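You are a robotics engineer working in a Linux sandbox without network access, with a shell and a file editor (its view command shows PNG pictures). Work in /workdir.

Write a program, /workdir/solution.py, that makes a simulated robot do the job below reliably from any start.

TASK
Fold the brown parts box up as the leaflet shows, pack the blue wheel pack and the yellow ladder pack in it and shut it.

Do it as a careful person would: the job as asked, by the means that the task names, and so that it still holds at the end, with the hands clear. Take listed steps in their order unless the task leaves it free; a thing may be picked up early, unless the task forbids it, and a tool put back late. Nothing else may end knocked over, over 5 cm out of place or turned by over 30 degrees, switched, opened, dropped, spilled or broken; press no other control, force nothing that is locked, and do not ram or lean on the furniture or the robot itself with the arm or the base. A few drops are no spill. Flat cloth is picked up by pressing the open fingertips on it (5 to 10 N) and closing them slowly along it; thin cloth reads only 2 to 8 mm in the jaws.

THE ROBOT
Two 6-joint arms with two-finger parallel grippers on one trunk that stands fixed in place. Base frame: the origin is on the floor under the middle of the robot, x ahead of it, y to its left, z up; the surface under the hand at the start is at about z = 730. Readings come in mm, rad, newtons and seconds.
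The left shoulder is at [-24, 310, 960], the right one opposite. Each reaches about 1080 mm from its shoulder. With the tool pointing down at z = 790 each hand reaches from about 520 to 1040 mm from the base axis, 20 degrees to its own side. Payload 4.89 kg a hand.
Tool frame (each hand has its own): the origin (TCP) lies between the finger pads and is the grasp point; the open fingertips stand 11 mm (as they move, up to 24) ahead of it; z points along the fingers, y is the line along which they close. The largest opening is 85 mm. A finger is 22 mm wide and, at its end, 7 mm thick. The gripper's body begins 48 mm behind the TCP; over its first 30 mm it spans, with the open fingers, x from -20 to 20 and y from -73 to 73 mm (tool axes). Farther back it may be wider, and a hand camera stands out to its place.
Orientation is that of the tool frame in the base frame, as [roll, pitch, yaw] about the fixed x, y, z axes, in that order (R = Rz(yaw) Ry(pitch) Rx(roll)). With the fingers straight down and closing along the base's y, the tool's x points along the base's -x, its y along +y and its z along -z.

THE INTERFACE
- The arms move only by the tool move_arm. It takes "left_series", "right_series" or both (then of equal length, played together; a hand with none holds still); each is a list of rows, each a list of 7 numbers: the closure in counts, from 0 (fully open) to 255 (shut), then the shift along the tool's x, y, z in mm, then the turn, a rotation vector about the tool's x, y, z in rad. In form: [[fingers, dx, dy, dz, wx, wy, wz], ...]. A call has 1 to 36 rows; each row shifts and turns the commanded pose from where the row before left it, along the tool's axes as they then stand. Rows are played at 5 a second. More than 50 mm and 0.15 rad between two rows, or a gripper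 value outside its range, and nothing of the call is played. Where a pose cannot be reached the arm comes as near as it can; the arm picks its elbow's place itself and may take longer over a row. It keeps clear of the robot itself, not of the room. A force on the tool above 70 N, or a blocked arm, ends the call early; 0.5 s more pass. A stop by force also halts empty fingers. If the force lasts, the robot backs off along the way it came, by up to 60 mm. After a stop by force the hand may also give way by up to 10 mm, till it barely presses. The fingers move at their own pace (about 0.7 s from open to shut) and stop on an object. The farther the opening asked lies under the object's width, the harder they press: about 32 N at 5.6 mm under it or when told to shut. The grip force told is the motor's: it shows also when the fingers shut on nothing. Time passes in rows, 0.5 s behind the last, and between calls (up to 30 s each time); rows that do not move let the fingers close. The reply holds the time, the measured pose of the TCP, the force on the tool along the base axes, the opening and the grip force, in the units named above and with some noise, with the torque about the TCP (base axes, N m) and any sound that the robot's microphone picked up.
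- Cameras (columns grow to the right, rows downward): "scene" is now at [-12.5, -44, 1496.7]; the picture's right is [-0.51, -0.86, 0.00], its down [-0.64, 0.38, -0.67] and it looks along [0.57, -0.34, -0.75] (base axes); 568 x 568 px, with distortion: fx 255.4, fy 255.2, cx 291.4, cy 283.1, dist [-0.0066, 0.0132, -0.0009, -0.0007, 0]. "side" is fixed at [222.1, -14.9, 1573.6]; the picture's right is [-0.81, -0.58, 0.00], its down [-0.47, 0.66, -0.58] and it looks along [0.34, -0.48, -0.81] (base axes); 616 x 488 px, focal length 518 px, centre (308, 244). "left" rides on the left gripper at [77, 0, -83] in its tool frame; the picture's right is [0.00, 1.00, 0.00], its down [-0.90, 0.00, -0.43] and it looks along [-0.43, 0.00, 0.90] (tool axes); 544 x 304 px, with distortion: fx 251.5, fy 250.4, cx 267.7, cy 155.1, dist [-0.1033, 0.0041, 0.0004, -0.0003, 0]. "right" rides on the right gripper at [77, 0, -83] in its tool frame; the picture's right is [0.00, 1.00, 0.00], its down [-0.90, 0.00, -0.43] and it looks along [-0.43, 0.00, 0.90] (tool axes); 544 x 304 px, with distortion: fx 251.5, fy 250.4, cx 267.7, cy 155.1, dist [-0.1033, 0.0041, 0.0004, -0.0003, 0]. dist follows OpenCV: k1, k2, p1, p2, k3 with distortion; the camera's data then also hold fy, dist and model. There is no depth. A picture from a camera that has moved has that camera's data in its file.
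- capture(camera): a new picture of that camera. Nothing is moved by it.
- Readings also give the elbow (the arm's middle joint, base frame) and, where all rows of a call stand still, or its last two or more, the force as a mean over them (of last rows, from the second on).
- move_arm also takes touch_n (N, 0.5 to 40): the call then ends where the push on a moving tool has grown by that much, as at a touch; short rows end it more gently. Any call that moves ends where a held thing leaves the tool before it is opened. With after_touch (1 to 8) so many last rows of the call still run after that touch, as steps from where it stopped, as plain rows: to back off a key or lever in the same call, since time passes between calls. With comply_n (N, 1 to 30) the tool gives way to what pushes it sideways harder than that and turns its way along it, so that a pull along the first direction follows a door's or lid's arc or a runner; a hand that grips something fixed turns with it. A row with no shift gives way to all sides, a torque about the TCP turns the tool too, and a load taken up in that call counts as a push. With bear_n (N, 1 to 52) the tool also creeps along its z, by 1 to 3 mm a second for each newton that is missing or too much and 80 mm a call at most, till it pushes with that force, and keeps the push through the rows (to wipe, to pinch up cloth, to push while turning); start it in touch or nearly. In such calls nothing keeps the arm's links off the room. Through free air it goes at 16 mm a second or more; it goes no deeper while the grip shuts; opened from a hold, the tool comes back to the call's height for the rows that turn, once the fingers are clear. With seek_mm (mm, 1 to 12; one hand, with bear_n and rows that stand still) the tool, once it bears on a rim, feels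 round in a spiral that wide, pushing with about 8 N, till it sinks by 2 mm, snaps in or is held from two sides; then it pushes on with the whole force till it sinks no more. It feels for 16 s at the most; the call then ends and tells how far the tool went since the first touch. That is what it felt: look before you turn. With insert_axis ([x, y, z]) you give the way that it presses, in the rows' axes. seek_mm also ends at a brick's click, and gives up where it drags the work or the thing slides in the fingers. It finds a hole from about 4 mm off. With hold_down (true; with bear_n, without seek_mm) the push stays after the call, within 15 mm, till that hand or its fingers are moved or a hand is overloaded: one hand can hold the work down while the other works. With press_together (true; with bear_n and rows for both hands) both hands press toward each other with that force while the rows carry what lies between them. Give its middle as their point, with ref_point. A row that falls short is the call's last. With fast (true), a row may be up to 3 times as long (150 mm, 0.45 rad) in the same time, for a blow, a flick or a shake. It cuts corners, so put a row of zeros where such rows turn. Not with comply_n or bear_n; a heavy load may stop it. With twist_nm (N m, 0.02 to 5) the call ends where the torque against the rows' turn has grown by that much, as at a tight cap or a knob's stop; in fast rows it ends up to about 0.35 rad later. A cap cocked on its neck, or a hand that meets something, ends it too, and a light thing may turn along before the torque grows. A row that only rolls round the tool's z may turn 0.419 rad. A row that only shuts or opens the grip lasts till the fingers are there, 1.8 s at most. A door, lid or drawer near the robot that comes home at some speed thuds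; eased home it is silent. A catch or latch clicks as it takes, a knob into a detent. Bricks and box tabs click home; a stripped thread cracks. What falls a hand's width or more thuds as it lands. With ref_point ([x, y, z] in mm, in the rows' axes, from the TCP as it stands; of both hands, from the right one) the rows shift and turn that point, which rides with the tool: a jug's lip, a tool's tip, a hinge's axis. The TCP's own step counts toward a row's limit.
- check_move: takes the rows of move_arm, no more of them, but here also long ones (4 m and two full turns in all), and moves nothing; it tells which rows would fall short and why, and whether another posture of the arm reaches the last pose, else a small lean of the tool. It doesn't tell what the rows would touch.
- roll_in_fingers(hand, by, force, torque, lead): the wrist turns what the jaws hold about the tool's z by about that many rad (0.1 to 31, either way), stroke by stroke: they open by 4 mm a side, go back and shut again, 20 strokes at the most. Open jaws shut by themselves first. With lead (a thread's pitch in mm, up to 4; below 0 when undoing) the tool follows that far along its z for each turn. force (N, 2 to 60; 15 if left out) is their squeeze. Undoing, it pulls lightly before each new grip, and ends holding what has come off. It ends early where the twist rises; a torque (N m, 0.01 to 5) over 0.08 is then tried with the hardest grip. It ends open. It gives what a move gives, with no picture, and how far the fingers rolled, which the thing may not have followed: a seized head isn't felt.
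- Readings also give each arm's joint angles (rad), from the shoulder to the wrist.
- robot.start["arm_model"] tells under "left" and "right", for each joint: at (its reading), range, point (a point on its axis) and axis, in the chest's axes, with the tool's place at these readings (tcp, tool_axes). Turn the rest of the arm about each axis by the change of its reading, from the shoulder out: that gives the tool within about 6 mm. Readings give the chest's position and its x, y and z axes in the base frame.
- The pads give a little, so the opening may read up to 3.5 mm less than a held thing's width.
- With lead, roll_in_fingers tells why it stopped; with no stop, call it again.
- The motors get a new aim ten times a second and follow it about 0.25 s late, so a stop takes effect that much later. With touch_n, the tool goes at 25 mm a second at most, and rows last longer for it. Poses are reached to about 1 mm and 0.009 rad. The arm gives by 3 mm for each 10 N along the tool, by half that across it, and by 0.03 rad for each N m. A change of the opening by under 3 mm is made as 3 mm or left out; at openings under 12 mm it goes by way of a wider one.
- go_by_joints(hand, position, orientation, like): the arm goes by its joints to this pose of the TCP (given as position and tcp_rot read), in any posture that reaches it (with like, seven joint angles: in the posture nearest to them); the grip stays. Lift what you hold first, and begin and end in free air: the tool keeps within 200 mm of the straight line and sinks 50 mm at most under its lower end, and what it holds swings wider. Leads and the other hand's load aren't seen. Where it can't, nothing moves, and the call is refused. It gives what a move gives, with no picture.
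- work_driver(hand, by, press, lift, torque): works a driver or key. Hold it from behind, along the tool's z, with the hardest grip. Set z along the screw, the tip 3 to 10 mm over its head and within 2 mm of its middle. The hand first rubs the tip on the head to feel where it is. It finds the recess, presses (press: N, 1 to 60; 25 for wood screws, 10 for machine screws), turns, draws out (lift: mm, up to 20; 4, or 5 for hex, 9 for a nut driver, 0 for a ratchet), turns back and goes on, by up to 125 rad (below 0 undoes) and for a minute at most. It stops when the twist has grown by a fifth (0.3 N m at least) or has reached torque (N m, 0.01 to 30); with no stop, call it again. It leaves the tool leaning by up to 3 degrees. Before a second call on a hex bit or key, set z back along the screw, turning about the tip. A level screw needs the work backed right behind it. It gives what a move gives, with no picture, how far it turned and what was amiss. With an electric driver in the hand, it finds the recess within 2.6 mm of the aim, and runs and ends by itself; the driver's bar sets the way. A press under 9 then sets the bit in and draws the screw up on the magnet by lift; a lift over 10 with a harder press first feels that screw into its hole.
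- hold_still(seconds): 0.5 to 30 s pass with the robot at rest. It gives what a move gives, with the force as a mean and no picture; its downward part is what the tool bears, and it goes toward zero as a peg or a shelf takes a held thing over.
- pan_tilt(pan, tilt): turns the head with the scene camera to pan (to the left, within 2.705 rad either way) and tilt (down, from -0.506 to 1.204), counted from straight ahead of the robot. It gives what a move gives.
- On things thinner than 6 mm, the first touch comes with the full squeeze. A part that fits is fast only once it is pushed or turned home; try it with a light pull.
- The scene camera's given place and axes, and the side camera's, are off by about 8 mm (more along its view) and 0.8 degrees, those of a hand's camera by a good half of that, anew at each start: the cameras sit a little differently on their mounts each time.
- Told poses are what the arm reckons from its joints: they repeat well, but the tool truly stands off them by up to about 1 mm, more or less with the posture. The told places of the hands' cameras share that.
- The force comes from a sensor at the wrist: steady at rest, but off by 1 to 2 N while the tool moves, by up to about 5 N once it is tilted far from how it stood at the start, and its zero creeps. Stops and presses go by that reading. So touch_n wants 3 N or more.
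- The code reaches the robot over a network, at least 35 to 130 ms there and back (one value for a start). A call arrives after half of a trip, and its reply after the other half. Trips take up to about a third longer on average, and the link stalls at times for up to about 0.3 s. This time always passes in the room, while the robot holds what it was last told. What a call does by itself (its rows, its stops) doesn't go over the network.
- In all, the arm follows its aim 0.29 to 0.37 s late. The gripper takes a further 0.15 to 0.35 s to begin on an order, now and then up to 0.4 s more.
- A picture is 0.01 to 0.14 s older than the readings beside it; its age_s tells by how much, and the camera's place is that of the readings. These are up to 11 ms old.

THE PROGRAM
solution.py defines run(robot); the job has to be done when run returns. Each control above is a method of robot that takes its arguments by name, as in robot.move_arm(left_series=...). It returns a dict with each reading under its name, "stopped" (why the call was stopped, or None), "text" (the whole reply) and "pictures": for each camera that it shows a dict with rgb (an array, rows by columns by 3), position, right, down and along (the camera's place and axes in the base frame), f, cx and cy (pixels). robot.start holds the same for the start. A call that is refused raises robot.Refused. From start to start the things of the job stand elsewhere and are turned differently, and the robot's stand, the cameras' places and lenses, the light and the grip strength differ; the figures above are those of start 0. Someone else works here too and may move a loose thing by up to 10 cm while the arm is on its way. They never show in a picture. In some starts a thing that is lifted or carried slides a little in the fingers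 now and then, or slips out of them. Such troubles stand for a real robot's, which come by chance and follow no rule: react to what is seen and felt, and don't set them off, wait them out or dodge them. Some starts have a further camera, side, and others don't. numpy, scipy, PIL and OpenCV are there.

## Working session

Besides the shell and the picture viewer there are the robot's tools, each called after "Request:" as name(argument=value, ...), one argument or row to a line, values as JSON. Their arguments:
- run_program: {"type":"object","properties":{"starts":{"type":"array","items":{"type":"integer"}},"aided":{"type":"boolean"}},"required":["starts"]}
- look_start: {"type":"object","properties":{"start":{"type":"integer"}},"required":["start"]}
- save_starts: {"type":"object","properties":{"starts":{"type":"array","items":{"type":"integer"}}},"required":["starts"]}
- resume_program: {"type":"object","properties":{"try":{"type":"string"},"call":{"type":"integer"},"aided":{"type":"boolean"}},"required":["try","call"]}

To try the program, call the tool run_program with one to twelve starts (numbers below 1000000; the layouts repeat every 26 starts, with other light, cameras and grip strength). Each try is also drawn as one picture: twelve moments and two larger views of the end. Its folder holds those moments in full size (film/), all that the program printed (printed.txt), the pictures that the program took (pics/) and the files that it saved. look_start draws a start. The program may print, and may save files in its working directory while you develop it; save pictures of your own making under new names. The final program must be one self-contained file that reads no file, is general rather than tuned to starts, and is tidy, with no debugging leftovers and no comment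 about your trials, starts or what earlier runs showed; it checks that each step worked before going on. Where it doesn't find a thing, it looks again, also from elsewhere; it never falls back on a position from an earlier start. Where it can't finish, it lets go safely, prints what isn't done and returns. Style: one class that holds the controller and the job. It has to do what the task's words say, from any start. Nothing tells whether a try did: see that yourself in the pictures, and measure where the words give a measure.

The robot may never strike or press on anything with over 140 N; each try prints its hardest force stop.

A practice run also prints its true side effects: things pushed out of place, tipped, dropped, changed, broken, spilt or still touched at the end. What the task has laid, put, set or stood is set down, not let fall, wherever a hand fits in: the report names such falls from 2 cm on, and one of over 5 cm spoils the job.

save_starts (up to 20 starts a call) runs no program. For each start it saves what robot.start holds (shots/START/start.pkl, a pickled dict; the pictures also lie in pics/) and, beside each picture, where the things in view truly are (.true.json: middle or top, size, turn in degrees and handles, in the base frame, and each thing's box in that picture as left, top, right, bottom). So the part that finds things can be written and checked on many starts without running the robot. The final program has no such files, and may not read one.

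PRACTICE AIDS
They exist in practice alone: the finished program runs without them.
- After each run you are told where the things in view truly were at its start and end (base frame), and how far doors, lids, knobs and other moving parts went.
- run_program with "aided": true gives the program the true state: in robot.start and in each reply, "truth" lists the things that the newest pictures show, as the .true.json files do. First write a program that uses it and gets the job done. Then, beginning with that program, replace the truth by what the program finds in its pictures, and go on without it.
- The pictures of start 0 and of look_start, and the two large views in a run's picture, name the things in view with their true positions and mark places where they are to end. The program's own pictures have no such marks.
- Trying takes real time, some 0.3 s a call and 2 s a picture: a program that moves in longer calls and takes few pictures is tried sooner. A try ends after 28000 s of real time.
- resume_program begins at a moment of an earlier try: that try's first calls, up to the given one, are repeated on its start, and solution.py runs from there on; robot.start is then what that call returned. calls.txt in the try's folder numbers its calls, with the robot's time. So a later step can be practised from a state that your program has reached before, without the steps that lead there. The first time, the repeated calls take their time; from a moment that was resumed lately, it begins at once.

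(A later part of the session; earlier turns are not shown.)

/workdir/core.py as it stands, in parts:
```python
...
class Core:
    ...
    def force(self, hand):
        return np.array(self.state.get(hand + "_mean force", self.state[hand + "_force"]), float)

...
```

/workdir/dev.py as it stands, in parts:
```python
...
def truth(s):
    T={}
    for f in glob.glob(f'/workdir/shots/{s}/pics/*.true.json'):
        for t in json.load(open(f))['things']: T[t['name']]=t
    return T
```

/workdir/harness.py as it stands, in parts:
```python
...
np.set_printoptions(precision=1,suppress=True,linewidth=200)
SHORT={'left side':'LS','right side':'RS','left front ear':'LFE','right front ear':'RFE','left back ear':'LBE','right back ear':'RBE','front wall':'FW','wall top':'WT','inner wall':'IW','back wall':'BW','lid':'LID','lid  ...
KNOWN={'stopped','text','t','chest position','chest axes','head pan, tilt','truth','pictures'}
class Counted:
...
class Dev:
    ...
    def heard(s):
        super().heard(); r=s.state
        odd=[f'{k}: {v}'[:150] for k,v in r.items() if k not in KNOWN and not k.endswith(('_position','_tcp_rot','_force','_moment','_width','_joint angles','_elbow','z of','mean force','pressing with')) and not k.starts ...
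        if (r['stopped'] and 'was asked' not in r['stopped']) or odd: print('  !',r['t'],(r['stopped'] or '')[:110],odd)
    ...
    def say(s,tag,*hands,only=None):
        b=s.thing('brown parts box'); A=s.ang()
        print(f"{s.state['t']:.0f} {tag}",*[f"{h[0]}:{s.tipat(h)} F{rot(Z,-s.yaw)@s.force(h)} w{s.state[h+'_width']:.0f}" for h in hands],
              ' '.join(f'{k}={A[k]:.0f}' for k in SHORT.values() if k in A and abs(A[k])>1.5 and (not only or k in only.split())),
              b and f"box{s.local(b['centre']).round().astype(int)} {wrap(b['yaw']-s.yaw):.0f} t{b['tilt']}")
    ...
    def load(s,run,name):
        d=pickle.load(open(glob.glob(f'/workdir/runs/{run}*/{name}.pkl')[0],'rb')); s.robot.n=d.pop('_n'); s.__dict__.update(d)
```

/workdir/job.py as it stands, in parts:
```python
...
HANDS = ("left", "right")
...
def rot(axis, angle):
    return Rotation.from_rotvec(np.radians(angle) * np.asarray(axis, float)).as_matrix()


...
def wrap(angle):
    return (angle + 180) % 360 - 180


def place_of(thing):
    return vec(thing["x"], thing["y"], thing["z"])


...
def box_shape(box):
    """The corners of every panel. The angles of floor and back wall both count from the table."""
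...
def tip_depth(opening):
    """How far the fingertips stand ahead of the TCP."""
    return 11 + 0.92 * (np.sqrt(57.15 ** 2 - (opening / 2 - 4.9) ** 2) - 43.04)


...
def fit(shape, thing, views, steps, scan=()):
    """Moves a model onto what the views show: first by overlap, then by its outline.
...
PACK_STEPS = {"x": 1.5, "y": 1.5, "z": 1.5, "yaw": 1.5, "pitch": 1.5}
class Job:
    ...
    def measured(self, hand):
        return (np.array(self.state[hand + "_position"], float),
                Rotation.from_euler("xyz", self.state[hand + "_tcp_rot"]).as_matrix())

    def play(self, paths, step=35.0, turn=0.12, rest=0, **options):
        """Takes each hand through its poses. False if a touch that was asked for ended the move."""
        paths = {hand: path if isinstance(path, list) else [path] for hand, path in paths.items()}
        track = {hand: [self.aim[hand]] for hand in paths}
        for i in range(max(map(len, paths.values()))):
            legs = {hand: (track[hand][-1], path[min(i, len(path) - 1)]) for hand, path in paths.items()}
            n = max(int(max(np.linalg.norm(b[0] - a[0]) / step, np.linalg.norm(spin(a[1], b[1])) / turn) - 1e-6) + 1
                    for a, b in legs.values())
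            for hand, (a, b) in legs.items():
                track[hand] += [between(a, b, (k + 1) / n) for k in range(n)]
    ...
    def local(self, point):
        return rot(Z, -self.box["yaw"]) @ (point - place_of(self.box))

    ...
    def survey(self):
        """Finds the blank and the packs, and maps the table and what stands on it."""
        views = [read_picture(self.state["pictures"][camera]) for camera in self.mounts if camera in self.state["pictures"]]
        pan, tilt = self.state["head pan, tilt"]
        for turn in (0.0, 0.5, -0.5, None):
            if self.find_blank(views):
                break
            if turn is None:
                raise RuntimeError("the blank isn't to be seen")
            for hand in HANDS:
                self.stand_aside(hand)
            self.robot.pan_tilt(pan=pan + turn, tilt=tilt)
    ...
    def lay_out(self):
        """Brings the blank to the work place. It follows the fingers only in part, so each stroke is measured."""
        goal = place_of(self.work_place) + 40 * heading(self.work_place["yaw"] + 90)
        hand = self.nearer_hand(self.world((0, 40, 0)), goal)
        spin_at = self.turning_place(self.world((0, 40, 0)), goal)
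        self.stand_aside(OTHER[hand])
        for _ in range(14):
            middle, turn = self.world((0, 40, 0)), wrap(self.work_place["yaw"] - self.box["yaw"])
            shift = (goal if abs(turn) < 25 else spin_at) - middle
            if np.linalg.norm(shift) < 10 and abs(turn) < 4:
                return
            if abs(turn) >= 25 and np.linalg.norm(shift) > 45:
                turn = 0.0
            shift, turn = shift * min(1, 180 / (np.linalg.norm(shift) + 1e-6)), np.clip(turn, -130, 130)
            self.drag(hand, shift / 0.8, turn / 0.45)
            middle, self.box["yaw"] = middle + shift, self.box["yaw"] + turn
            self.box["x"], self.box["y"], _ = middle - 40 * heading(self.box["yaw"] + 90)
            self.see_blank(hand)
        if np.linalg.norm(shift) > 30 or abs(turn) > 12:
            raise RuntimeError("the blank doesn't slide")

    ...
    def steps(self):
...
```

```bash
cd /workdir; sed -n 800,1160p job.py
```

```text
            self.play({hand: [finger(*q) for q in ((85, 5, 5, 30), (92, 15, 12, 30), (92, 35, 12, 25), (92, 55, 12, 15),
                                                   (92, 70, 12, 10), (90, 85, 12, 0))]}, step=4, turn=0.06)
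            self.ease_off(backer)
            self.travel(backer, self.pose((-220, -20, 100), 270, 30, 180), over=60)
            self.play({hand: finger(91, 80, 20, -10, 36)}, step=3, turn=0.06)
            self.travel(backer, self.pose((-160, -150, 70), 270, 40, 270), over=60)
            self.travel(backer, backstop(-90), over=40)
            self.play({backer: backstop(-62)}, step=4)
            self.play({hand: [finger(*q, 36) for q in ((91, 88, 45, -20), (91, 89, 60, -28), (91, 86, 72, -30),
                                                       (91, 84, 85, -30), (91, 84, 95, -30))]}, step=3, turn=0.06, rest=2)
            for deeper in (3, 6, 9, 12):
                self.play({hand: finger(91, 84, 95, -30, 36, deeper), backer: backstop(-61 + deeper)}, step=2, rest=3)
                if "click" in self.state["text"]:
                    break
            self.play({hand: finger(90, 90, 90, -30, deeper=-15), backer: backstop(-85)}, step=3)
            self.travel(backer, self.pose((-160, -150, 100), 270, 30, 270))
            self.play({hand: [self.pose((0, -12, 40), 0, -20, 270), self.pose((0, 0, 70), 0)]})
            self.box.update({"wall top": 80, "inner wall": 100})
            self.box.update({f"{side} {panel}": 90 for side in HANDS for panel in ("side", "front ear")})

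        self.until(lambda: abs(self.box["front wall"] - 90) < 12, fold, {"front wall": 90})

    def by_side_wall(self, hand, tip, opening):
        """The fingers round a side wall of the box, as it is tipped back onto its back wall."""
        pose = raised(self.pose((81.5 * SIDE[hand], 15, 12), 270, 40, 270), 0, opening)
        return self.turned(pose, (0, 61.5, CARD / 2), X, -tip)

    def fold_back(self):
        """Pins the lid and tips the box back over it, which folds the back wall up. The lid stays pinned."""
        hand = "left"

        def fold():
            if "right" not in self.pressing:
                self.hold("right", (20, 150, CARD), 0, 35)
            tip = self.box["floor"]
            self.travel(hand, self.by_side_wall(hand, tip, 30))
            if self.grip(hand, 0) < 1:
                raise RuntimeError("the side wall isn't between the fingers")
            self.play({hand: [self.by_side_wall(hand, a, 0) for a in np.linspace(tip, 90, 16)]}, rest=2)
            self.play({hand: [self.by_side_wall(hand, a, 0) for a in np.linspace(90, 40, 9)]}, rest=2)
            self.box["floor"] = 32
            self.grip(hand, 30)
            self.play({hand: self.shifted(hand, 90 * Z)})

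        self.until(lambda: self.box["floor"] > 20, fold, {"floor": 32}, [hand])

    def fold_wing(self, hand):
        k, wing = SIDE[hand], f"{hand} wing"

        def fold():
            finger, arc = self.lift_edge(hand, wing, (77.5 * k, 175), 90 - 90 * k, 34.5)
            self.play({hand: [arc(angle, 25, (angle - 60) / 8) for angle in range(70, 141, 10)]}, step=6)
            self.play({hand: [finger(-17, 10, 10), finger(-17, 0, 10)]}, step=2, rest=3)
            self.play({hand: [arc(angle, 25, 10) for angle in range(140, 59, -20)]}, step=10)

        self.until(lambda: self.box[wing] > 78, fold, {wing: 88}, [hand])

    def fold_flap(self):
        """The flap is folded only part of the way: its spring against the front wall is what keeps the lid shut."""
        hand = "left"

        def fold():
            _, arc = self.lift_edge(hand, "flap", (-30, 217.6), 90, 35.4)
            self.play({hand: [arc(angle, 26) for angle in np.linspace(70, 115, 6)]}, step=6, rest=2)
            self.play({hand: [arc(angle, 26) for angle in np.linspace(115, 40, 4)]}, step=10)

        self.until(lambda: self.box["flap"] > 35, fold, {"flap": 55}, [hand])

    def fold_lid_edges(self):
        self.fold_wing("left")
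        self.fold_flap()
        self.hold("left", (-20, 150, CARD), 180, 40)
        self.stand_by("right")
        self.fold_wing("right")

    def stand_up(self):
        """Takes the tipped box by a side wall, lets the lid go and sets the box back on its floor."""
        hand, tip = "right", self.box["floor"]
        self.travel(hand, self.by_side_wall(hand, tip + 4, 30))
        self.grip(hand, 0)
        self.stand_by(OTHER[hand])
        self.play({hand: [self.by_side_wall(hand, a, 0) for a in np.linspace(tip + 4, 1, 10)]}, rest=2)
        self.grip(hand, 30)
        self.play({hand: self.shifted(hand, 70 * Z)})
        self.box["floor"] = 0.0
        self.look({"back wall": tip, "lid": 0})

    # ------------------------------------------------------------ packing

    def see_pack(self, pack, view):
        """The pack as one close picture shows it, or None."""
        pack = fit(pack_shape, pack, [view], PACK_STEPS)
        expected = len(border(drawn(outlines(view, pack_shape(pack)), view["lit"].shape), np.ones_like(view["lit"])))
        return pack if pack["seen"] > max(80, 0.4 * expected) and pack["clash"] < 0.25 else None

    def spots_to_search(self, colour):
        """Where to look for a pack: where it last was, where the head sees it, then all over the table."""
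        if self.packs[colour]:
            yield place_of(self.packs[colour]), 250
        for hand in HANDS:
            self.stand_by(hand)
        if pack := self.sight_pack(colour, [self.view(camera) for camera in self.mounts]):
            yield place_of(pack), 300
        spots = [vec(*spot, TABLE_Z) for spot in GRID[::45, ::45][(self.from_edge > 80)[::45, ::45]]]
        for spot in sorted(spots, key=lambda p: np.linalg.norm(p - place_of(self.box))):
            if min(np.hypot(*(spot - ARM_BASE[hand])[:2]) for hand in HANDS) < 1000:
                yield spot, 480

    def take_turn(self, point):
        """The hand that is to work at a point; the other one makes room."""
        hand = "right" if self.local(point)[0] > -110 else "left"
        self.stand_by(OTHER[hand])
        return hand

    def find_pack(self, colour):
        for spot, distance in self.spots_to_search(colour):
            for _ in range(3):
                view = self.peer(self.take_turn(spot), spot, distance)
                pack = self.sight_pack(colour, [view])
                if not pack:
                    break
                if np.linalg.norm((place_of(pack) - spot)[:2]) < 50 and distance <= 300 and (seen := self.see_pack(pack, view)):
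                    self.packs[colour] = seen
                    return seen
                spot, distance = place_of(pack), 230 if distance == 300 else 300
        raise RuntimeError(f"the {colour} pack isn't to be seen")

    def grasp_pose(self, hand, pack):
        """Across the pack's width, leant along it no more than the reach needs; None if that is out of reach."""
        width, pitch = PACKS[pack["colour"]][1], pack["pitch"] if abs(pack["pitch"]) > 8 else 0.0
        axes = pack_axes({**pack, "pitch": pitch})
        for lean in range(0, 36, 5):
            poses = [tip_pose(place_of(pack), axes @ tool_axes(camera, lean, camera), width) for camera in (0, 180)]
            pose = min(poses, key=lambda p: (p[1][:, 0] @ (place_of(pack) - ARM_BASE[hand])))
            if reachable(hand, pose) and reachable(hand, raised(pose, 80)):
                return pose
        return None

    def pull_nearer(self, hand, pack):
        """Hooks the leant fingers behind a pack that lies too far off, and draws it in till it can be grasped."""
        length, width, height = PACKS[pack["colour"]]
        home = ARM_BASE[hand] - place_of(pack)
        way = max(range(0, 360, 90), key=lambda a: heading(pack["yaw"] + a) @ home)
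        half, way = (width if way % 180 else length) / 2, pack["yaw"] + way

        def pulled(by):
            x, y, _ = place_of(pack) + by * heading(way)
            return {**pack, "x": x, "y": y}

        def hook(by, lean):
            camera = min((way + 90, way - 90), key=lambda a: -heading(a) @ home)
            axes = rot(heading(bearing(home) + 90), lean) @ tool_axes(camera)
            behind = half + 12 / np.cos(np.radians(lean)) + height / 2 * np.tan(np.radians(lean))
            return tip_pose(place_of(pack) + (by - behind) * heading(way) + 2 * Z, axes)

        distance = next((by for by in range(10, 90, 5) if self.grasp_pose(hand, pulled(by - 8))), 90)
        lean = next((a for a in range(20, 56, 5) if spare_reach(hand, raised(hook(-10, a), 50)) > 0), 55)
        self.travel(hand, hook(-10, lean), over=65)
        self.play({hand: hook(distance, lean)}, step=5, touch_n=15)
        self.play({hand: hook(distance - 8, lean)}, step=5)
        self.packs[pack["colour"]] = pulled(distance)

    def pick_up(self, hand, pack):
        """Checks from just above that the pack still lies there, and takes it. False if it isn't in the fingers."""
        width, pose = PACKS[pack["colour"]][1], self.grasp_pose(hand, pack)
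        opening = width + (9 if self.in_box(pack) else 22)
        self.travel(hand, raised(pose, 60, 85.0))
        seen = self.see_pack(pack, self.view(hand))
        if not seen or np.linalg.norm((place_of(seen) - place_of(pack))[:2]) > 12 or not (pose := self.grasp_pose(hand, seen)):
            return False
        self.packs[pack["colour"]] = seen
        self.play({hand: [raised(pose, 45, opening), raised(pose, 18, opening)]}, step=10, rest=2)
        if self.touch(hand, -18 * Z, 5, 3):
            if self.aim[hand][0][2] > pose[0][2] + 5:
                return False
            self.play({hand: self.shifted(hand, 2 * Z)})
        if abs(self.grip(hand, width - 7) - width) > 4.5:
            self.grip(hand, opening)
            return False
        self.play({hand: self.shifted(hand, 14 * Z)}, step=4)
        return True

    def set_down(self, hand, depth):
        """Lowers what the hand holds till it rests, and lets it go."""
        self.touch(hand, -depth * Z, 4, 2)
        self.grip(hand, self.state[hand + "_width"] + 8)
        self.play({hand: self.shifted(hand, 45 * Z)}, step=8)

    def put_in(self, hand, colour, y):
        """Carries the held pack low over the box, sees how it sits in the fingers, and sets it down at y."""
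        _, width, height = PACKS[colour]
        own, pack = 90 - 90 * SIDE[hand], self.packs[colour]
        position, axes, opening = self.aim[hand]
        offset = axes.T @ (place_of(pack) + 14 * Z - position)
        if pack_axes(pack)[:, 0] @ axes[:, 0] < 0:
            pack = {**pack, "yaw": pack["yaw"] + 180, "pitch": -pack["pitch"]}
        held = axes.T @ pack_axes({**pack, "pitch": pack["pitch"] if abs(pack["pitch"]) > 8 else 0.0})
        goal = self.world((0, y, CARD + height / 2))
        axes = rot(Z, self.box["yaw"] + own) @ held.T
        self.travel(hand, (goal + 54 * Z - axes @ offset, axes, opening), over=62)
        x, y, z = goal + 54 * Z
        self.packs[colour] = pack = {**pack, "x": x, "y": y, "z": z, "yaw": self.box["yaw"] + own, "pitch": 0.0}
        if self.state[hand + "_width"] < width - 5:
            return
        seen = self.see_pack(pack, self.view(hand)) or pack
        level = rot(Z, pack["yaw"]) @ rot(Y, -seen["pitch"] if abs(seen["pitch"]) > 4 else 0.0) @ rot(Z, -pack["yaw"])
        position = goal + level @ (self.aim[hand][0] - place_of(seen))
        self.play({hand: [(position + up * Z, level @ axes, opening) for up in (54, 30, 10)]}, step=8)
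        self.set_down(hand, 18)
        self.packs[colour] = {**pack, "z": goal[2]}

    def in_box(self, pack):
        x, y, _ = self.local(place_of(pack))
        return abs(x) < 80 and abs(y) < 60

    def push_forward(self, hand, pack, by):
        """Pushes a pack toward the front wall with both fingers' narrow sides, which also squares it."""
        _, width, height = PACKS[pack["colour"]]
        x, y, _ = self.local(place_of(pack))

        def behind(gap):
            return self.pose((x, y + width / 2 + gap + 4.4, CARD + height - 9.5), 270, 25, 270, 24, at=(11, 0))

        skew = abs(np.sin(np.radians(pack["yaw"] - self.box["yaw"])))
        self.travel(hand, raised(behind(4 + 20 * skew), 20))
        self.touch(hand, -20 * Z, 4, 3)
        self.play({hand: behind(-by)}, step=3, touch_n=8)
        self.play({hand: behind(4 - by)}, step=3)

    def stow(self, colour):
        """Gets one pack to lie on the box's floor, behind any that is in already."""
        length, width, height = PACKS[colour]
        front = -39 + sum(PACKS[packed][1] + 1 for packed in self.packed)
        for _ in range(10):
            pack = self.find_pack(colour)
            hand = self.take_turn(place_of(pack))
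            corners = np.array([self.local(corner) for corner in pack_shape(pack)[0]])
            lying = self.in_box(pack) and abs(corners[:, 0]).max() < 70 and corners[:, 2].max() < CARD + height + 9
            skew = abs(wrap(2 * (pack["yaw"] - self.box["yaw"]))) / 2
            behind = self.local(place_of(pack))[1] - width / 2 - front
            if lying and skew < 15 and corners[:, 1].min() > -47 and behind < 3.5:
                self.packed.append(colour)
                return
            try:
                if lying and skew < 15 and behind > 0:
                    self.push_forward(hand, pack, behind)
                elif not self.grasp_pose(hand, pack):
                    self.pull_nearer(hand, pack)
                    continue
                elif self.pick_up(hand, pack):
                    self.put_in(hand, colour, max(-22, front + 14) + width / 2)
                else:
                    continue
            except RuntimeError as trouble:
                print("Interrupted:", trouble)
                self.let_go()
            self.look()
        raise RuntimeError(f"the {colour} pack doesn't get into the box")

    def pack_both(self):
        def distance(colour):
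            return np.linalg.norm(place_of(self.packs[colour]) - ARM_BASE["right"]) if self.packs[colour] else np.inf

        for colour in sorted(PACKS, key=distance):
            self.stow(colour)

    # ------------------------------------------------------------ shutting

    def shut_lid(self):
        """One hand pushes the lid over, while the other keeps the box from sliding and then steers the flap in."""
        hand, guide = "left", "right"
        hinge = vec(0, 61.5, 44.9)

        def pusher(wall, lid, radius=86, clear=0):
            angle, top = wall + lid, vec(0, 61.5, CARD / 2) + 43.4 * rising(wall)
            if angle <= 90:
                point = top + 114 * rising(angle) + vec(0, 10 + clear, -np.interp(angle, (30, 90), (18, 28)))
            else:
                point = top + radius * rising(angle) + CARD / 2 * rising(angle - 90) + vec(0, 6, -1)
            return self.pose(point, 180)

        def straddle(lid, opening=57, lean=None, radius=50):
            point = hinge + radius * rising(90 + lid) + CARD / 2 * rising(lid)
            lean = np.degrees(np.arccos((63 - point[1]) / opening)) if lean is None else lean
            return self.pose(point + opening / 2 * rising(-lean), 180, lean, 90, opening)

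        def backstop(y, z, lean=45):
            return self.pose((0, y, z), 270, lean, 270, at=(-11, 0))

        def on_flap(lid, flap, clear=0):
            point = hinge + 112.7 * rising(90 + lid) + 23 * rising(90 + lid + flap) + (CARD / 2 + clear) * rising(lid + flap)
            return backstop(point[1], max(point[2], 55), 28)

        def shut():
            self.travel(guide, self.pose((0, -61, 56), 270, 45, 270, at=(11, 0)))
            self.touch(guide, -20 * Z)
            self.press(guide, 25)
            self.travel(hand, pusher(30, 0, clear=25))
            self.play({hand: [pusher(*q) for q in ((30, 0), (45, 0), (60, 0), (75, 0), (90, 0), (90, 10), (90, 20), (90, 30),
                                                   (90, 40, 80), (90, 50, 65))]}, step=6)
            self.ease_off(guide)
            self.play({guide: [backstop(-69, 62), backstop(-69, 38), backstop(-63.5, 38)]}, step=5)
            self.play({hand: [pusher(90, 60, 55), pusher(90, 70, 50)]}, step=4, rest=1)
            self.play({hand: [straddle(70, opening, 10, 46) for opening in (0, 15, 25, 35, 45, 57)]}, step=3, rest=2)
            self.play({hand: [straddle(70, 57, 20, 46), straddle(70)]}, step=3, turn=0.06)
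            self.play({guide: [backstop(-100, 38), backstop(-100, 85, 35), on_flap(70, 55, 12)]}, step=10)
            self.play({guide: [on_flap(70, flap) for flap in (55, 70, 85, 95, 105, 112)]}, step=3, rest=2)
            self.play({hand: [straddle(78), straddle(84)], guide: [on_flap(76, 110), on_flap(82, 100)]}, step=1.5, rest=2)
            self.play({guide: self.shifted(guide, rot(Z, self.box["yaw"]) @ vec(0, -35, 8))}, step=5)
            self.play({hand: [straddle(90), straddle(95)]}, step=2, rest=3)
            self.play({hand: self.shifted(hand, rot(Z, self.box["yaw"]) @ vec(0, 3, 25))}, step=3)
            self.travel(guide, self.pose((160, -150, 100), 270, 30, 270), over=60)

        self.until(lambda: self.box["back wall"] + self.box["lid"] > 174, shut, {"back wall": 88, "lid": 93, "flap": 86})

    # ------------------------------------------------------------ the whole job

    def let_go(self):
        """Sets down what a hand holds, and draws both hands back."""
        for hand in HANDS:
            if self.state[hand + "_width"] > self.aim[hand][2] + 3 and self.aim[hand][2] > 20:
                self.set_down(hand, 150)
        self.draw_back(HANDS)

    def steps(self):
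        return [("find the blank", self.survey),
                ("lay the blank within reach", self.lay_out),
                ("measure the blank", self.calibrate),
                ("fold the left side up", lambda: self.fold_side("left")),
                ("fold the right side up", lambda: self.fold_side("right")),
                ("fold the right front ear in", lambda: self.fold_ear("right", "front")),
                ("fold the left front ear in", lambda: self.fold_ear("left", "front")),
                ("crease the front wall", self.crease_front),
                ("roll the front wall over", self.fold_front),
                ("fold the right back ear in", lambda: self.fold_ear("right", "back")),
                ("fold the left back ear in", lambda: self.fold_ear("left", "back")),
                ("fold the back wall up", self.fold_back),
                ("fold the lid's wings and flap", self.fold_lid_edges),
                ("stand the box up", self.stand_up),
                ("pack both packs", self.pack_both),
                ("shut the lid", self.shut_lid)]

    def run(self):
        steps = self.steps()
        for i, (name, step) in enumerate(steps):
            try:
                step()
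            except (RuntimeError, self.robot.Refused) as trouble:
                print(f"Stopped, as {trouble}. Not done:", ", ".join(name for name, _ in steps[i:]))
                try:
                    self.let_go()
                except (RuntimeError, self.robot.Refused) as trouble:
                    print("Couldn't draw the hands back:", trouble)
                return
        print("The box is folded, packed and shut.")


def run(robot):
    Job(robot).run()
```

```bash
cd /workdir; cat dry.py; cat clear.py; cat crop.py; cat dev.py; cat mont.py; python3 -c "
import json,glob
f=sorted(glob.glob('shots/9/*.true.json'));print(f)
print(open(f[0]).read()[:2500])"
```

```text
import sys,clear,job as J,numpy as np
from job import *
class Fake:
    Refused=ValueError
    def __init__(s):
        s.start={'stopped':None,'text':''}; s.log=[]; s.pose={h:tip_pose(vec(480,-480*SIDE[h],1000),tool_axes(180),85.) for h in HANDS}; s.fill(s.start)
    def fill(s,d):
        for h in HANDS: d[h+'_position']=s.pose[h][0]; d[h+'_tcp_rot']=Rotation.from_matrix(s.pose[h][1]).as_euler('xyz'); d[h+'_width']=max(s.pose[h][2],3) if s.pinch else s.pose[h][2]
        return d
    pinch=False
    def move_arm(s,**k):
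        ser={h:k[h+'_series'] for h in HANDS if h+'_series' in k}; f=sys._getframe(2); names=[]
        while f and len(names)<3: names.append(f'{f.f_code.co_name}:{f.f_lineno}'); f=f.f_back
        for i in range(len(next(iter(ser.values())))):
            for h,R in ser.items():
                r=R[i]; p,a,o=s.pose[h]; assert np.linalg.norm(r[1:4])<=50 and np.linalg.norm(r[4:])<=.15
                s.pose[h]=(p+a@r[1:4],a@Rotation.from_rotvec(r[4:]).as_matrix(),max(0,85.2-.3365*r[0]))
            s.log.append((s.tag,' '.join(names),dict(s.pose),list(ser)))
        return s.fill({'stopped':None,'text':''})
class Dry(Job):
    def grip(s,h,o): s.robot.pinch=True; w=super().grip(h,o); s.robot.pinch=False; return w
    def touch(s,h,shift,newtons=3,step=1.5): s.play({h:s.shifted(h,unit(shift)*(8 if newtons==9 else 7))}); return True
    def press(s,h,n): s.play({h:s.shifted(h,-9*Z)}); s.pressing.add(h)
    def ease_off(s,h):
        if h in s.pressing: s.pressing.discard(h); s.play({h:s.shifted(h,9*Z)})
    def look(s,expected=None,hands=HANDS):
        s.box.update(expected or {})
        for h in hands: s.stand_by(h)
    def calibrate(s):
        for hand in HANDS:
            s.stand_aside(OTHER[hand]); own = 90 - 90 * SIDE[hand]
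            for camera, lean, distance, y in ((180 - own, 0, 330, 45), (270, 5, 400, 45), (own, 0, 230, 0), (own, 25, 400, 40)):
                s.travel(hand, view_pose(s.world((0, y, 0)), s.box["yaw"] + camera, lean, distance))
    def pack_both(s): pass
def dry(x,y,yaw):
    r=Fake(); j=Dry(r); j.box.update(x=x,y=y,yaw=yaw)
    for n,st in j.steps()[2:]: r.tag=n; st()
    return r.log,j
if __name__=='__main__':
    log,j=dry(*map(float,sys.argv[1:4])); out={}
    for tag,names,P,moved in log:
        d=out.setdefault(tag,{})
        def m(k,v,extra=''):
            if k not in d or v<d[k][0]: d[k]=(v,names+extra)
        for h in moved: m('reach'+h[0],spare_reach(h,P[h])); m('roll',175-abs(wrist_roll(h,P[h]))); m('low',clear.low(P[h])); m('near',np.hypot(*(P[h][0]-242*P[h][1][:,2])[:2]))
        if np.linalg.norm(P['left'][0]-P['right'][0])<420: m('gap',clear.gap(P['left'],P['right']))
    for t,d in out.items(): print(t[5:25].ljust(20),*[f'{k} {v:.0f}'+(f' [{n}]' if v<(15 if k[:4]!='reac' else 25) else '') for k,(v,n) in sorted(d.items())])
    print(len(log),'rows')
import numpy as np,itertools
from core import tip_depth
def boxes(w):
    t=tip_depth(w); h=w/2; B=[]
    for s in (1,-1):
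        B.append(((-11,11),sorted((s*h,s*(h+7))),(t-38,t)))
        B.append(((-8,8),sorted((s*h,s*(h+13))),(t-42,t-8)))
        B.append(((-14,14),sorted((s*h,s*(h+24))),(t-48,t-38)))
    B+= [((-19,19),(-38-.8*h,38+.8*h),(-40,t-48)),((-20,20),(-52-.5*h,52+.5*h),(-56,-40)),((-24,24),(-63-.25*h,63+.25*h),(-80,-56)),
         ((-38,38),(-42,42),(-200,-80)),((58,102),(-22,22),(-122,-74)),((30,70),(-15,15),(-130,-105)),((-55,-25),(-20,20),(-108,-66)),((-50,50),(-50,50),(-295,-200))]
    B=np.array(B,float); return B.mean(2),(B[:,:,1]-B[:,:,0])/2
G=np.array([g for g in itertools.product((-1,-.5,0,.5,1),repeat=3) if sum(abs(v)==1 for v in g)>=2])
def points(pose):
    c,h=boxes(pose[2]); P=(c[:,None]+h[:,None]*G).reshape(-1,3); return pose[0]+P@pose[1].T
def dist(P,pose):
    c,h=boxes(pose[2]); q=np.abs(((P-pose[0])@pose[1])[:,None]-c)-h
    return (np.linalg.norm(np.maximum(q,0),axis=2)+np.minimum(q.max(2),0)).min()
def gap(a,b): return min(dist(points(a),b),dist(points(b),a))
def low(a): return points(a)[6*len(G):,2].min()-730
import sys,json,numpy as np
from PIL import Image, ImageDraw
# crop.py run x y z half(px) scale files...: crops round a world point
from dev import *
import glob
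run=glob.glob(f'/workdir/runs/{sys.argv[1]}*')[0]; P=np.array([float(a) for a in sys.argv[2:5]]); half=int(sys.argv[5]); sc=float(sys.argv[6])
ims=[]
for n in sys.argv[7:]:
    f=glob.glob(f'{run}/pics/{n}*.png')[0]; j=json.load(open(f[:-4]+'.json')); d=P-np.array(j['position'])
    u=j['cx']+j['f']*(d@j['right'])/(d@j['along']); v=j['cy']+j['f']*(d@j['down'])/(d@j['along'])
    h=half if 'side' in f or 'scene' in f else 150
    m=Image.open(f).convert('RGB').crop((int(u-h),int(v-h),int(u+h),int(v+h))).resize((int(2*half*sc),)*2,Image.LANCZOS); ImageDraw.Draw(m).text((3,3),f.split('/')[-1],fill=(255,255,0)); ims.append(m)
c=min(len(ims),4); w=ims[0].width; W=Image.new('RGB',(w*c,w*((len(ims)+c-1)//c)))
for i,m in enumerate(ims): W.paste(m,(w*(i%c),w*(i//c)))
W.save('/workdir/m.png')
import json,glob,pickle,numpy as np,cv2
from PIL import Image
def loadpic(f):
    d=json.load(open(f.replace('.png','.json')))
    d={k:(np.array(v,float) if isinstance(v,list) else v) for k,v in d.items()}
    d['rgb']=np.array(Image.open(f).convert('RGB')); return d
def project(p,P):
    d=np.asarray(P,float)-p['position']
    z=d@p['along']; x=d@p['right']/z; y=d@p['down']/z
    if 'dist' in p:
        k1,k2,p1,p2,k3=p['dist']; r2=x*x+y*y; g=1+k1*r2+k2*r2*r2+k3*r2**3
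        x,y=x*g+2*p1*x*y+p2*(r2+2*x*x),y*g+p1*(r2+2*y*y)+2*p2*x*y
        x=np.where((r2>2.6)|(z<=0),1e3,x)
    return np.stack([p['cx']+p['f']*x,p['cy']+p.get('fy',p['f'])*y],-1)
def rect(p,c,yaw,xr,yr,s=3,z=733):
    u,v=np.meshgrid(np.arange(xr[0],xr[1],1/s),np.arange(yr[1],yr[0],-1/s))
    P=np.stack([c[0]+u*np.cos(yaw)-v*np.sin(yaw),c[1]+u*np.sin(yaw)+v*np.cos(yaw),u*0+z],-1)
    q=project(p,P).astype(np.float32)
    return cv2.remap(p['rgb'],q[...,0],q[...,1],cv2.INTER_CUBIC)
def truth(s):
    T={}
    for f in glob.glob(f'/workdir/shots/{s}/pics/*.true.json'):
        for t in json.load(open(f))['things']: T[t['name']]=t
    return T
import sys
from PIL import Image, ImageDraw
# usage: mont.py out cols scale files...
out,cols,sc=sys.argv[1],int(sys.argv[2]),float(sys.argv[3]); fs=sys.argv[4:]
ims=[Image.open(f).convert('RGB') for f in fs]
ims=[m.resize((int(m.width*sc),int(m.height*sc)),Image.LANCZOS) for m in ims]
w=max(m.width for m in ims);h=max(m.height for m in ims)
W=Image.new('RGB',(w*cols,h*((len(ims)+cols-1)//cols)))
for i,m in enumerate(ims):
    ImageDraw.Draw(m).text((3,3),fs[i].split('/')[-1],fill=(255,255,0)); W.paste(m,(w*(i%cols),h*(i//cols)))
W.save(out)
[]Traceback (most recent call last):
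  File "<string>", line 4, in <module>
    print(open(f[0]).read()[:2500])
               ~^^^
IndexError: list index out of range
```

```bash
cd /workdir; ls shots/9 shots/9/pics; python3 -c "
import dev,json
T=dev.truth(9)
for k,v in T.items(): print(json.dumps(v)[:330])
"; cat runs/032*/printed.txt | tail -20; tail -5 runs/032*/calls.txt; cat t_survey.py
```

```text
shots/9:
pics
start.pkl

shots/9/pics:
000_left.json
000_left.png
000_left.true.json
000_right.json
000_right.png
000_right.true.json
000_scene.json
000_scene.png
000_scene.true.json
000_side.json
000_side.png
000_side.true.json
{"name": "brown parts box", "centre": [703.0, 110.0, 731.0], "size": [163.0, 123.0, 3.0], "yaw": -96.0, "tilt": 0, "foot_top_z": [730.0, 733.0], "box": [117, 74, 219, 154]}
{"name": "blue wheel pack", "centre": [961.0, -131.0, 747.0], "size": [100.0, 46.0, 17.0], "yaw": -23.0, "tilt": 0, "foot_top_z": [739.0, 756.0], "box": [70, 212, 99, 255]}
{"name": "brown parts box inside", "top": [705.0, 110.0, 733.0], "size": [136.0, 86.0], "yaw": -96.0}
{"name": "yellow ladder pack", "centre": [927.0, -214.0, 747.0], "size": [120.0, 34.0, 17.0], "yaw": -23.0, "tilt": 0, "foot_top_z": [739.0, 756.0], "box": [36, 195, 58, 243]}
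{"name": "brown parts box left front ear", "centre": [629.0, 222.0, 731.0], "handles": [[607.0, 215.0, 731.0]], "moves": "turns", "axis": [0.1, 0.99, 0.0], "pivot": [656.0, 220.0, 731.0], "now": -0.0, "shut_open": [90.0, 0.0], "box": [220, 49, 246, 88]}
{"name": "brown parts box left side", "centre": [714.0, 213.0, 731.0], "moves": "turns", "axis": [0.99, -0.1, 0.0], "pivot": [712.0, 192.0, 731.0], "now": 0.0, "shut_open": [90.0, 0.0], "box": [218, 85, 246, 154]}
{"name": "brown parts box left back ear", "centre": [796.0, 204.0, 731.0], "handles": [[813.0, 194.0, 731.0]], "moves": "turns", "axis": [-0.1, -0.99, 0.0], "pivot": [772.0, 208.0, 731.0], "now": 0.0, "shut_open": [90.0, 0.0], "box": [219, 152, 241, 177]}
{"name": "brown parts box front wall", "centre": [620.0, 119.0, 731.0], "moves": "turns", "axis": [0.1, 0.99, 0.0], "pivot": [642.0, 117.0, 731.0], "now": -0.0, "shut_open": [90.0, 0.0], "box": [113, 44, 221, 87]}
{"name": "brown parts box wall top", "centre": [596.0, 122.0, 731.0], "moves": "turns", "axis": [0.1, 0.99, 0.0], "pivot": [599.0, 121.0, 731.0], "now": -0.0, "shut_open": [90.0, 0.0], "box": [117, 40, 219, 59]}
{"name": "brown parts box inner wall", "centre": [571.0, 124.0, 731.0], "handles": [[558.0, 125.0, 731.0]], "moves": "turns", "axis": [0.1, 0.99, 0.0], "pivot": [592.0, 122.0, 731.0], "now": 0.0, "shut_open": [90.0, 0.0], "box": [114, 9, 220, 55]}
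{"name": "spares project board", "centre": [944.0, -172.0, 734.0], "size": [160.0, 200.0, 9.0], "yaw": -23.0, "tilt": 0, "foot_top_z": [730.0, 739.0], "box": [26, 179, 117, 261]}
{"name": "brown parts box right side", "centre": [693.0, 8.0, 731.0], "moves": "turns", "axis": [-0.99, 0.1, 0.0], "pivot": [695.0, 29.0, 731.0], "now": 0.0, "shut_open": [90.0, 0.0], "box": [93, 74, 129, 144]}
{"name": "brown parts box right back ear", "centre": [775.0, 0.0, 731.0], "handles": [[793.0, 2.0, 731.0]], "moves": "turns", "axis": [-0.1, -0.99, 0.0], "pivot": [750.0, 1.0, 731.0], "now": 0.0, "shut_open": [90.0, 0.0], "box": [107, 142, 131, 169]}
{"name": "brown parts box back wall", "centre": [786.0, 102.0, 731.0], "moves": "turns", "axis": [-0.1, -0.99, 0.0], "pivot": [764.0, 104.0, 731.0], "now": -0.0, "shut_open": [90.0, 0.0], "box": [129, 146, 218, 175]}
{"name": "brown parts box left lid wing", "centre": [876.0, 186.0, 731.0], "handles": [[887.0, 196.0, 731.0]], "moves": "turns", "axis": [0.99, -0.1, 0.0], "pivot": [872.0, 170.0, 731.0], "now": 0.0, "shut_open": [90.0, 0.0], "box": [214, 177, 233, 219]}
{"name": "brown parts box right front ear", "centre": [608.0, 17.0, 731.0], "handles": [[587.0, 23.0, 731.0]], "moves": "turns", "axis": [0.1, 0.99, 0.0], "pivot": [635.0, 13.0, 731.0], "now": -0.0, "shut_open": [90.0, 0.0], "box": [91, 40, 120, 80]}
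467 backed l:[ 0.4 19.5 87.4] F[1.7 1.3 1.2] w0 r:[  0.1 -70.2  36.9] F[ 2.3 -5.3 11.3] w0 LS=90 RS=89 BW=91 LID=47 FL=55 LW=88 RW=89 box[ 0 -1  1] 0 t0
469 70 l:[-0.  21.2 64. ] F[ 2.2 -0.8  3.7] w0 r:[ -0.  -70.1  36.8] F[ 2.4 -4.4 12. ] w0 LS=90 RS=89 BW=91 LID=67 FL=55 LW=88 RW=89 box[ 0 -1  1] 0 t0
== checkpoint half call 197
473 open l:[ 0.5 47.3 58.4] F[ 1.7 -0.5  2.4] w58 LS=90 RS=89 BW=90 LID=69 FL=55 LW=88 RW=89 box[ 0 -1  1] 0 t0
476 caged l:[-0.2 40.1 49.2] F[1.5 0.3 1.5] w58 LS=90 RS=89 BW=91 LID=66 FL=55 LW=88 RW=89 box[ 0 -1  1] 0 t0
480 free l:[-0.1 40.2 49. ] F[ 1.1 -0.3  1.5] w58 LS=90 RS=89 BW=90 LID=67 FL=55 LW=88 RW=89 box[ 0 -1  1] 0 t0
483 in (55, 70, 85) l:[-0.  40.5 48.8] F[1.4 1.4 0.3] w58 r:[  0.4 -64.7  57.7] F[-0.  -1.7  0. ] w0 LS=90 RS=89 BW=89 LID=70 FL=82 LW=88 RW=89 box[0 2 1] 0 t0
485 in (95, 105) l:[-0.1 40.6 49. ] F[1.3 2.3 0.4] w58 r:[  0.  -57.5  55. ] F[-0.1 -2.7  0.1] w0 LS=90 RS=89 BW=88 LID=71 FL=98 LW=88 RW=89 box[0 2 1] 0 t0
486 in (112,) l:[-0.  40.9 49.1] F[1.4 2.8 0.3] w58 r:[  0.1 -54.5  54.7] F[-0.1 -3.1 -0.6] w0 LS=90 RS=89 BW=88 LID=71 FL=104 LW=88 RW=89 box[0 2 1] 0 t0
489 76 l:[ 0.1 39.4 45.8] F[1.4 3.3 5.6] w58 r:[  0.4 -57.   48.3] F[ 0.4 -2.8 -0.6] w0 LS=90 RS=89 BW=89 LID=76 FL=103 LW=88 RW=89 box[-1  1  1] 0 t0
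491 82 l:[ 0.2 38.9 40.6] F[1.2 1.9 4.7] w58 r:[  0.7 -59.3  49.1] F[ 0.8 -0.6 -0.7] w0 LS=90 RS=89 BW=87 LID=84 FL=93 LW=88 RW=89 box[0 1 1] 0 t0
493 away LS=90 RS=89 BW=86 LID=86 FL=91 LW=88 RW=89 box[ 0 -1  1] 0 t0
== checkpoint ajar call 208
495 90 l:[ 0.  37.8 35.6] F[1.8 0.1 3.6] w58 LS=90 RS=89 BW=87 LID=90 FL=89 LW=88 RW=89 box[ 0 -1  1] 0 t0
496 94 l:[-0.1 37.6 31.4] F[ 1.3 -0.6  4.3] w58 LS=90 RS=89 BW=87 LID=94 FL=85 LW=88 RW=89 box[ 0 -1  1] 0 t0
498 98 l:[ 0.2 38.  28.9] F[ 0.5 -1.5  6.4] w58 LS=90 RS=90 BW=87 LID=96 FL=83 LW=88 RW=89 box[0 0 1] 0 t0
501 up LS=90 RS=90 BW=87 LID=96 FL=83 LW=88 RW=89 box[0 0 1] 0 t0
505 rel LS=90 RS=90 BW=87 LID=96 FL=83 LW=88 RW=89 box[0 0 1] 0 t0
512 end LS=90 RS=90 LBE=89 RBE=90 FW=89 WT=80 IW=99 BW=87 LID=96 FL=83 LW=88 RW=89 box[0 0 1] 0 t0
535 later LS=90 RS=90 LBE=89 RBE=90 FW=89 WT=80 IW=99 BW=87 LID=96 FL=83 LW=88 RW=89 box[0 0 1] 0 t0
218 532.5 s hold_still
219 533.8 s move_arm
220 535.2 s move_arm
221 535.2 s capture
222 535.3 s capture
from job import *
import dev,pickle,time,dry
class R:
    def __init__(s,st): s.start=st
class S(Job):
    def stand_aside(s,h): pass
    def see_blank(s,h): s.box=fit(box_shape,s.box,[read_picture(s.state['pictures'][c]) for c in HANDS],BOX_STEPS)
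    def view(s,c): return read_picture(s.state['pictures'][c])
ims=[]
for n in range(26):
    j=S(R(pickle.load(open(f'shots/{n}/start.pkl','rb')))); T=dev.truth(n); t=time.time(); j.survey(); t=time.time()-t; w=j.work_place
    goal=place_of(w)+40*heading(w['yaw']+90); sp=j.turning_place(j.world((0,40,0)),goal)
    pe=[(np.linalg.norm(place_of(j.packs[c])[:2]-T[k]['centre'][:2]) if j.packs[c] else -1) for c,k in(('blue','blue wheel pack'),('yellow','yellow ladder pack'))]
    log,_=dry.dry(w['x'],w['y'],w['yaw'])
    print(n,'%.1fs place %.0f %.0f %.0f'%(t,w['x'],w['y'],w['yaw']),'spin',(sp-goal)[:2].round(),'%.0f %.0f'%(j.from_things[cells(sp)],j.from_edge[cells(sp)]),'packs %.0f %.0f'%tuple(pe),j.nearer_hand(j.world((0,40,0)),goal),
      'reach %.0f roll %.0f near %.0f'%(min(spare_reach(h,P[h]) for _,_,P,m in log for h in m),min(175-abs(wrist_roll(h,P[h])) for _,_,P,m in log for h in m),min(np.hypot(*(P[h][0]-242*P[h][1][:,2])[:2]) for _,_,P,m in log for h in m)))
    im=np.dstack([j.from_things==0,j.table,j.from_things==0]).astype(np.uint8)*150
    for b,c in((j.box,(0,0,255)),({**j.box,**w},(255,255,255))):
        for s in box_shape(b): cv2.polylines(im,[cv2.convexHull(((s[:,:2]-GRID[0,0])/CELL).astype(np.int32))],True,c)
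    cv2.circle(im,tuple(int(v) for v in (sp[:2]-GRID[0,0])/CELL),43,(255,255,0))
    im=np.ascontiguousarray(im.transpose(1,0,2)[::-1,::-1][30:,30:350]); cv2.putText(im,str(n),(3,15),0,.5,(255,255,0),1); ims.append(im)
ims+=[ims[0]*0]*4
cv2.imwrite('m.png',np.vstack([np.hstack(ims[i:i+5]) for i in range(0,30,5)]))
```

```bash
cd /workdir
cat > devrun.py <<'E'
import pickle,glob,sys,time,numpy as np
import job as J
from job import *
np.set_printoptions(precision=1,suppress=True,linewidth=200)
SHORT={'left side':'LS','right side':'RS','left front ear':'LFE','right front ear':'RFE','left back ear':'LBE','right back ear':'RBE','front wall':'FW','wall top':'WT','inner wall':'IW','back wall':'BW','lid':'LID','lid flap':'FL','left lid wing':'LW','right lid wing':'RW'}
MINE={k.replace('lid flap','flap').replace(' lid wing',' wing'):v for k,v in SHORT.items()}
KNOWN={'stopped','text','t','chest position','chest axes','head pan, tilt','truth','pictures'}
NAMES={'blue':'blue wheel pack','yellow':'yellow ladder pack'}
class Counted:
    def __init__(s,robot): s.r=robot; s.n=0; s.start=robot.start; s.Refused=robot.Refused; s.truth={}; s.last=robot.start; s.take(robot.start); s.verbose=0; s.pics=[]
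    def take(s,r):
        for t in r.get('truth',[]):
            o=s.truth.get(t['name'])
            if o and 'size' in t and 'centre' in t and s.n and getattr(s,'watch',True):
                d=np.linalg.norm(np.subtract(t['centre'],o['centre']))
                if d>15 and not any(np.linalg.norm(np.subtract(r[h+'_position'],t['centre']))<190 for h in HANDS): print(f"  MOVED {t['name']} {d:.0f} call {s.n} t{r['t']:.0f}")
            s.truth[t['name']]={**t,'_n':s.n}
    def __getattr__(s,k):
        if k=='watch': raise AttributeError
        f=getattr(s.r,k)
        def g(**kw):
            s.n+=1; r=f(**kw); s.take(r); s.last=r
            if k=='capture': s.pics.append((s.n,kw['camera'],r['pictures'][kw['camera']],dict(s.truth)))
            odd=[f'{k}: {v}'[:120] for k,v in r.items() if k not in KNOWN and not k.endswith(('_position','_tcp_rot','_force','_moment','_width','_joint angles','_elbow','z of','mean force','pressing with')) and not k.startswith(('stopped','stops so'))]
            if (r['stopped'] and 'was asked' not in r['stopped']) or odd:
                f_=sys._getframe(2); w=[]
                while f_ and len(w)<2 and 'job' in f_.f_code.co_filename: w.append(f'{f_.f_code.co_name}:{f_.f_lineno}'); f_=f_.f_back
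                print('  !',s.n,f"t{r['t']:.0f}",*w,(r['stopped'] or '')[:90],odd or '')
            if s.verbose and k=='move_arm': s.verbose(kw)
            return r
        return g
class Dev(Job):
    def __init__(s,robot): super().__init__(Counted(robot))
    def ang(s): return {SHORT[n[16:]]:t['now'] for n,t in s.robot.truth.items() if 'now' in t}
    def boxerr(s):
        b=s.robot.truth.get('brown parts box')
        if not b: return ''
        c=box_shape(s.box)[0].mean(0); e=rot(Z,-s.box['yaw'])@(c-b['centre'])
        return f"err({e[0]:.1f},{e[1]:.1f},{e[2]:.1f},{wrap(s.box['yaw']-b['yaw']):.1f})"+(f" tilt{b['tilt']}" if b['tilt'] else '')
    def log(s,*a): print(s.robot.n,f"t{s.robot.last['t']:.0f}",*a)
    def look(s,expected=None,hands=HANDS):
        try: super().look(expected,hands)
        finally:
            A=s.ang(); s.log('look',s.boxerr(),f"seen {s.box.get('seen')} clash {s.box.get('clash',0):.3f}",*[f"{MINE.get(k,k)}={s.box[k]:.0f}/{A.get(MINE.get(k),np.nan):.0f}" for k in expected or {}])
    def see_blank(s,hand):
        super().see_blank(hand); s.log('blank',hand[0],f"{s.box['x']:.0f} {s.box['y']:.0f} {s.box['yaw']:.0f}",s.boxerr(),f"seen {s.box['seen']} clash {s.box['clash']:.3f}")
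    def survey(s):
        super().survey(); s.log('work place',*[round(s.work_place[k]) for k in('x','y','yaw')])
    def calibrate(s):
        super().calibrate(); s.log('calib',s.boxerr(),s.mounts['left'],s.mounts['right'])
    def see_pack(s,pack,view):
        p=fit(pack_shape,pack,[view],PACK_STEPS); r=super().see_pack(pack,view); t=s.robot.truth.get(NAMES[pack['colour']])
        s.log('pack',pack['colour'],'ok' if r else 'NO',f"seen {p['seen']} clash {p['clash']:.2f} pitch {p['pitch']:.0f}",t and f"err{place_of(p)-t['centre']} {wrap(2*(p['yaw']-t['yaw']))/2:.1f} tilt{t['tilt']} at{s.local(np.array(t['centre'])).round()}")
        return r
    def tipat(s,h):
        p,r=s.measured(h); return s.local(p+r[:,2]*tip_depth(s.state[h+'_width']))
    def say(s,kw,only=None):
        r=s.robot.last; old,s.state=s.state,r; A=s.ang(); f=sys._getframe(4)
        s.log(f'{f.f_code.co_name}:{f.f_lineno}',*[f"{h[0]}:{s.tipat(h)} F{rot(Z,-s.box['yaw'])@r[h+'_force']} w{r[h+'_width']:.0f}" for h in HANDS if h+'_series' in kw],
              *[f'{k}={A[k]:.0f}' for k in (only or '').split() if k in A],s.boxerr()); s.state=old
    def save(s,name):
        d={k:v for k,v in s.__dict__.items() if k not in('robot','state')}; d['_n']=s.robot.n; d['_truth']=s.robot.truth
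        pickle.dump(d,open(name+'.pkl','wb'))
    def load(s,run,name):
        d=pickle.load(open(glob.glob(f'/workdir/runs/{run}*/{name}.pkl')[0],'rb')); s.robot.n=d.pop('_n'); s.robot.truth={**d.pop('_truth'),**s.robot.truth}; s.__dict__.update(d)
    def go(s,first=0,last=99,verbose={}):
        try:
            for i,(name,step) in enumerate(s.steps()):
                if first<=i<=last:
                    s.robot.verbose=(lambda kw,i=i:s.say(kw,verbose[i])) if i in verbose else 0
                    step(); s.save(f'cp{i}'); s.log(f'== {i}',name)
        except RuntimeError as e: print('STOPPED',e)
        finally:
            print(*[f'{k}={v:.0f}' for k,v in s.ang().items()])
            pickle.dump(s.robot.pics,open('pics.pkl','wb'))
def start(**k): return lambda robot: Dev(robot).go(**k)
def resume(run,after,**k):
    def f(robot):
        j=Dev(robot); j.load(run,f'cp{after}'); j.go(first=after+1,**k)
    return f
E
cat > solution.py <<'E'
import sys; sys.path.insert(0,'/workdir')
from devrun import *
run=start()
E
```

```text
(no output)
```

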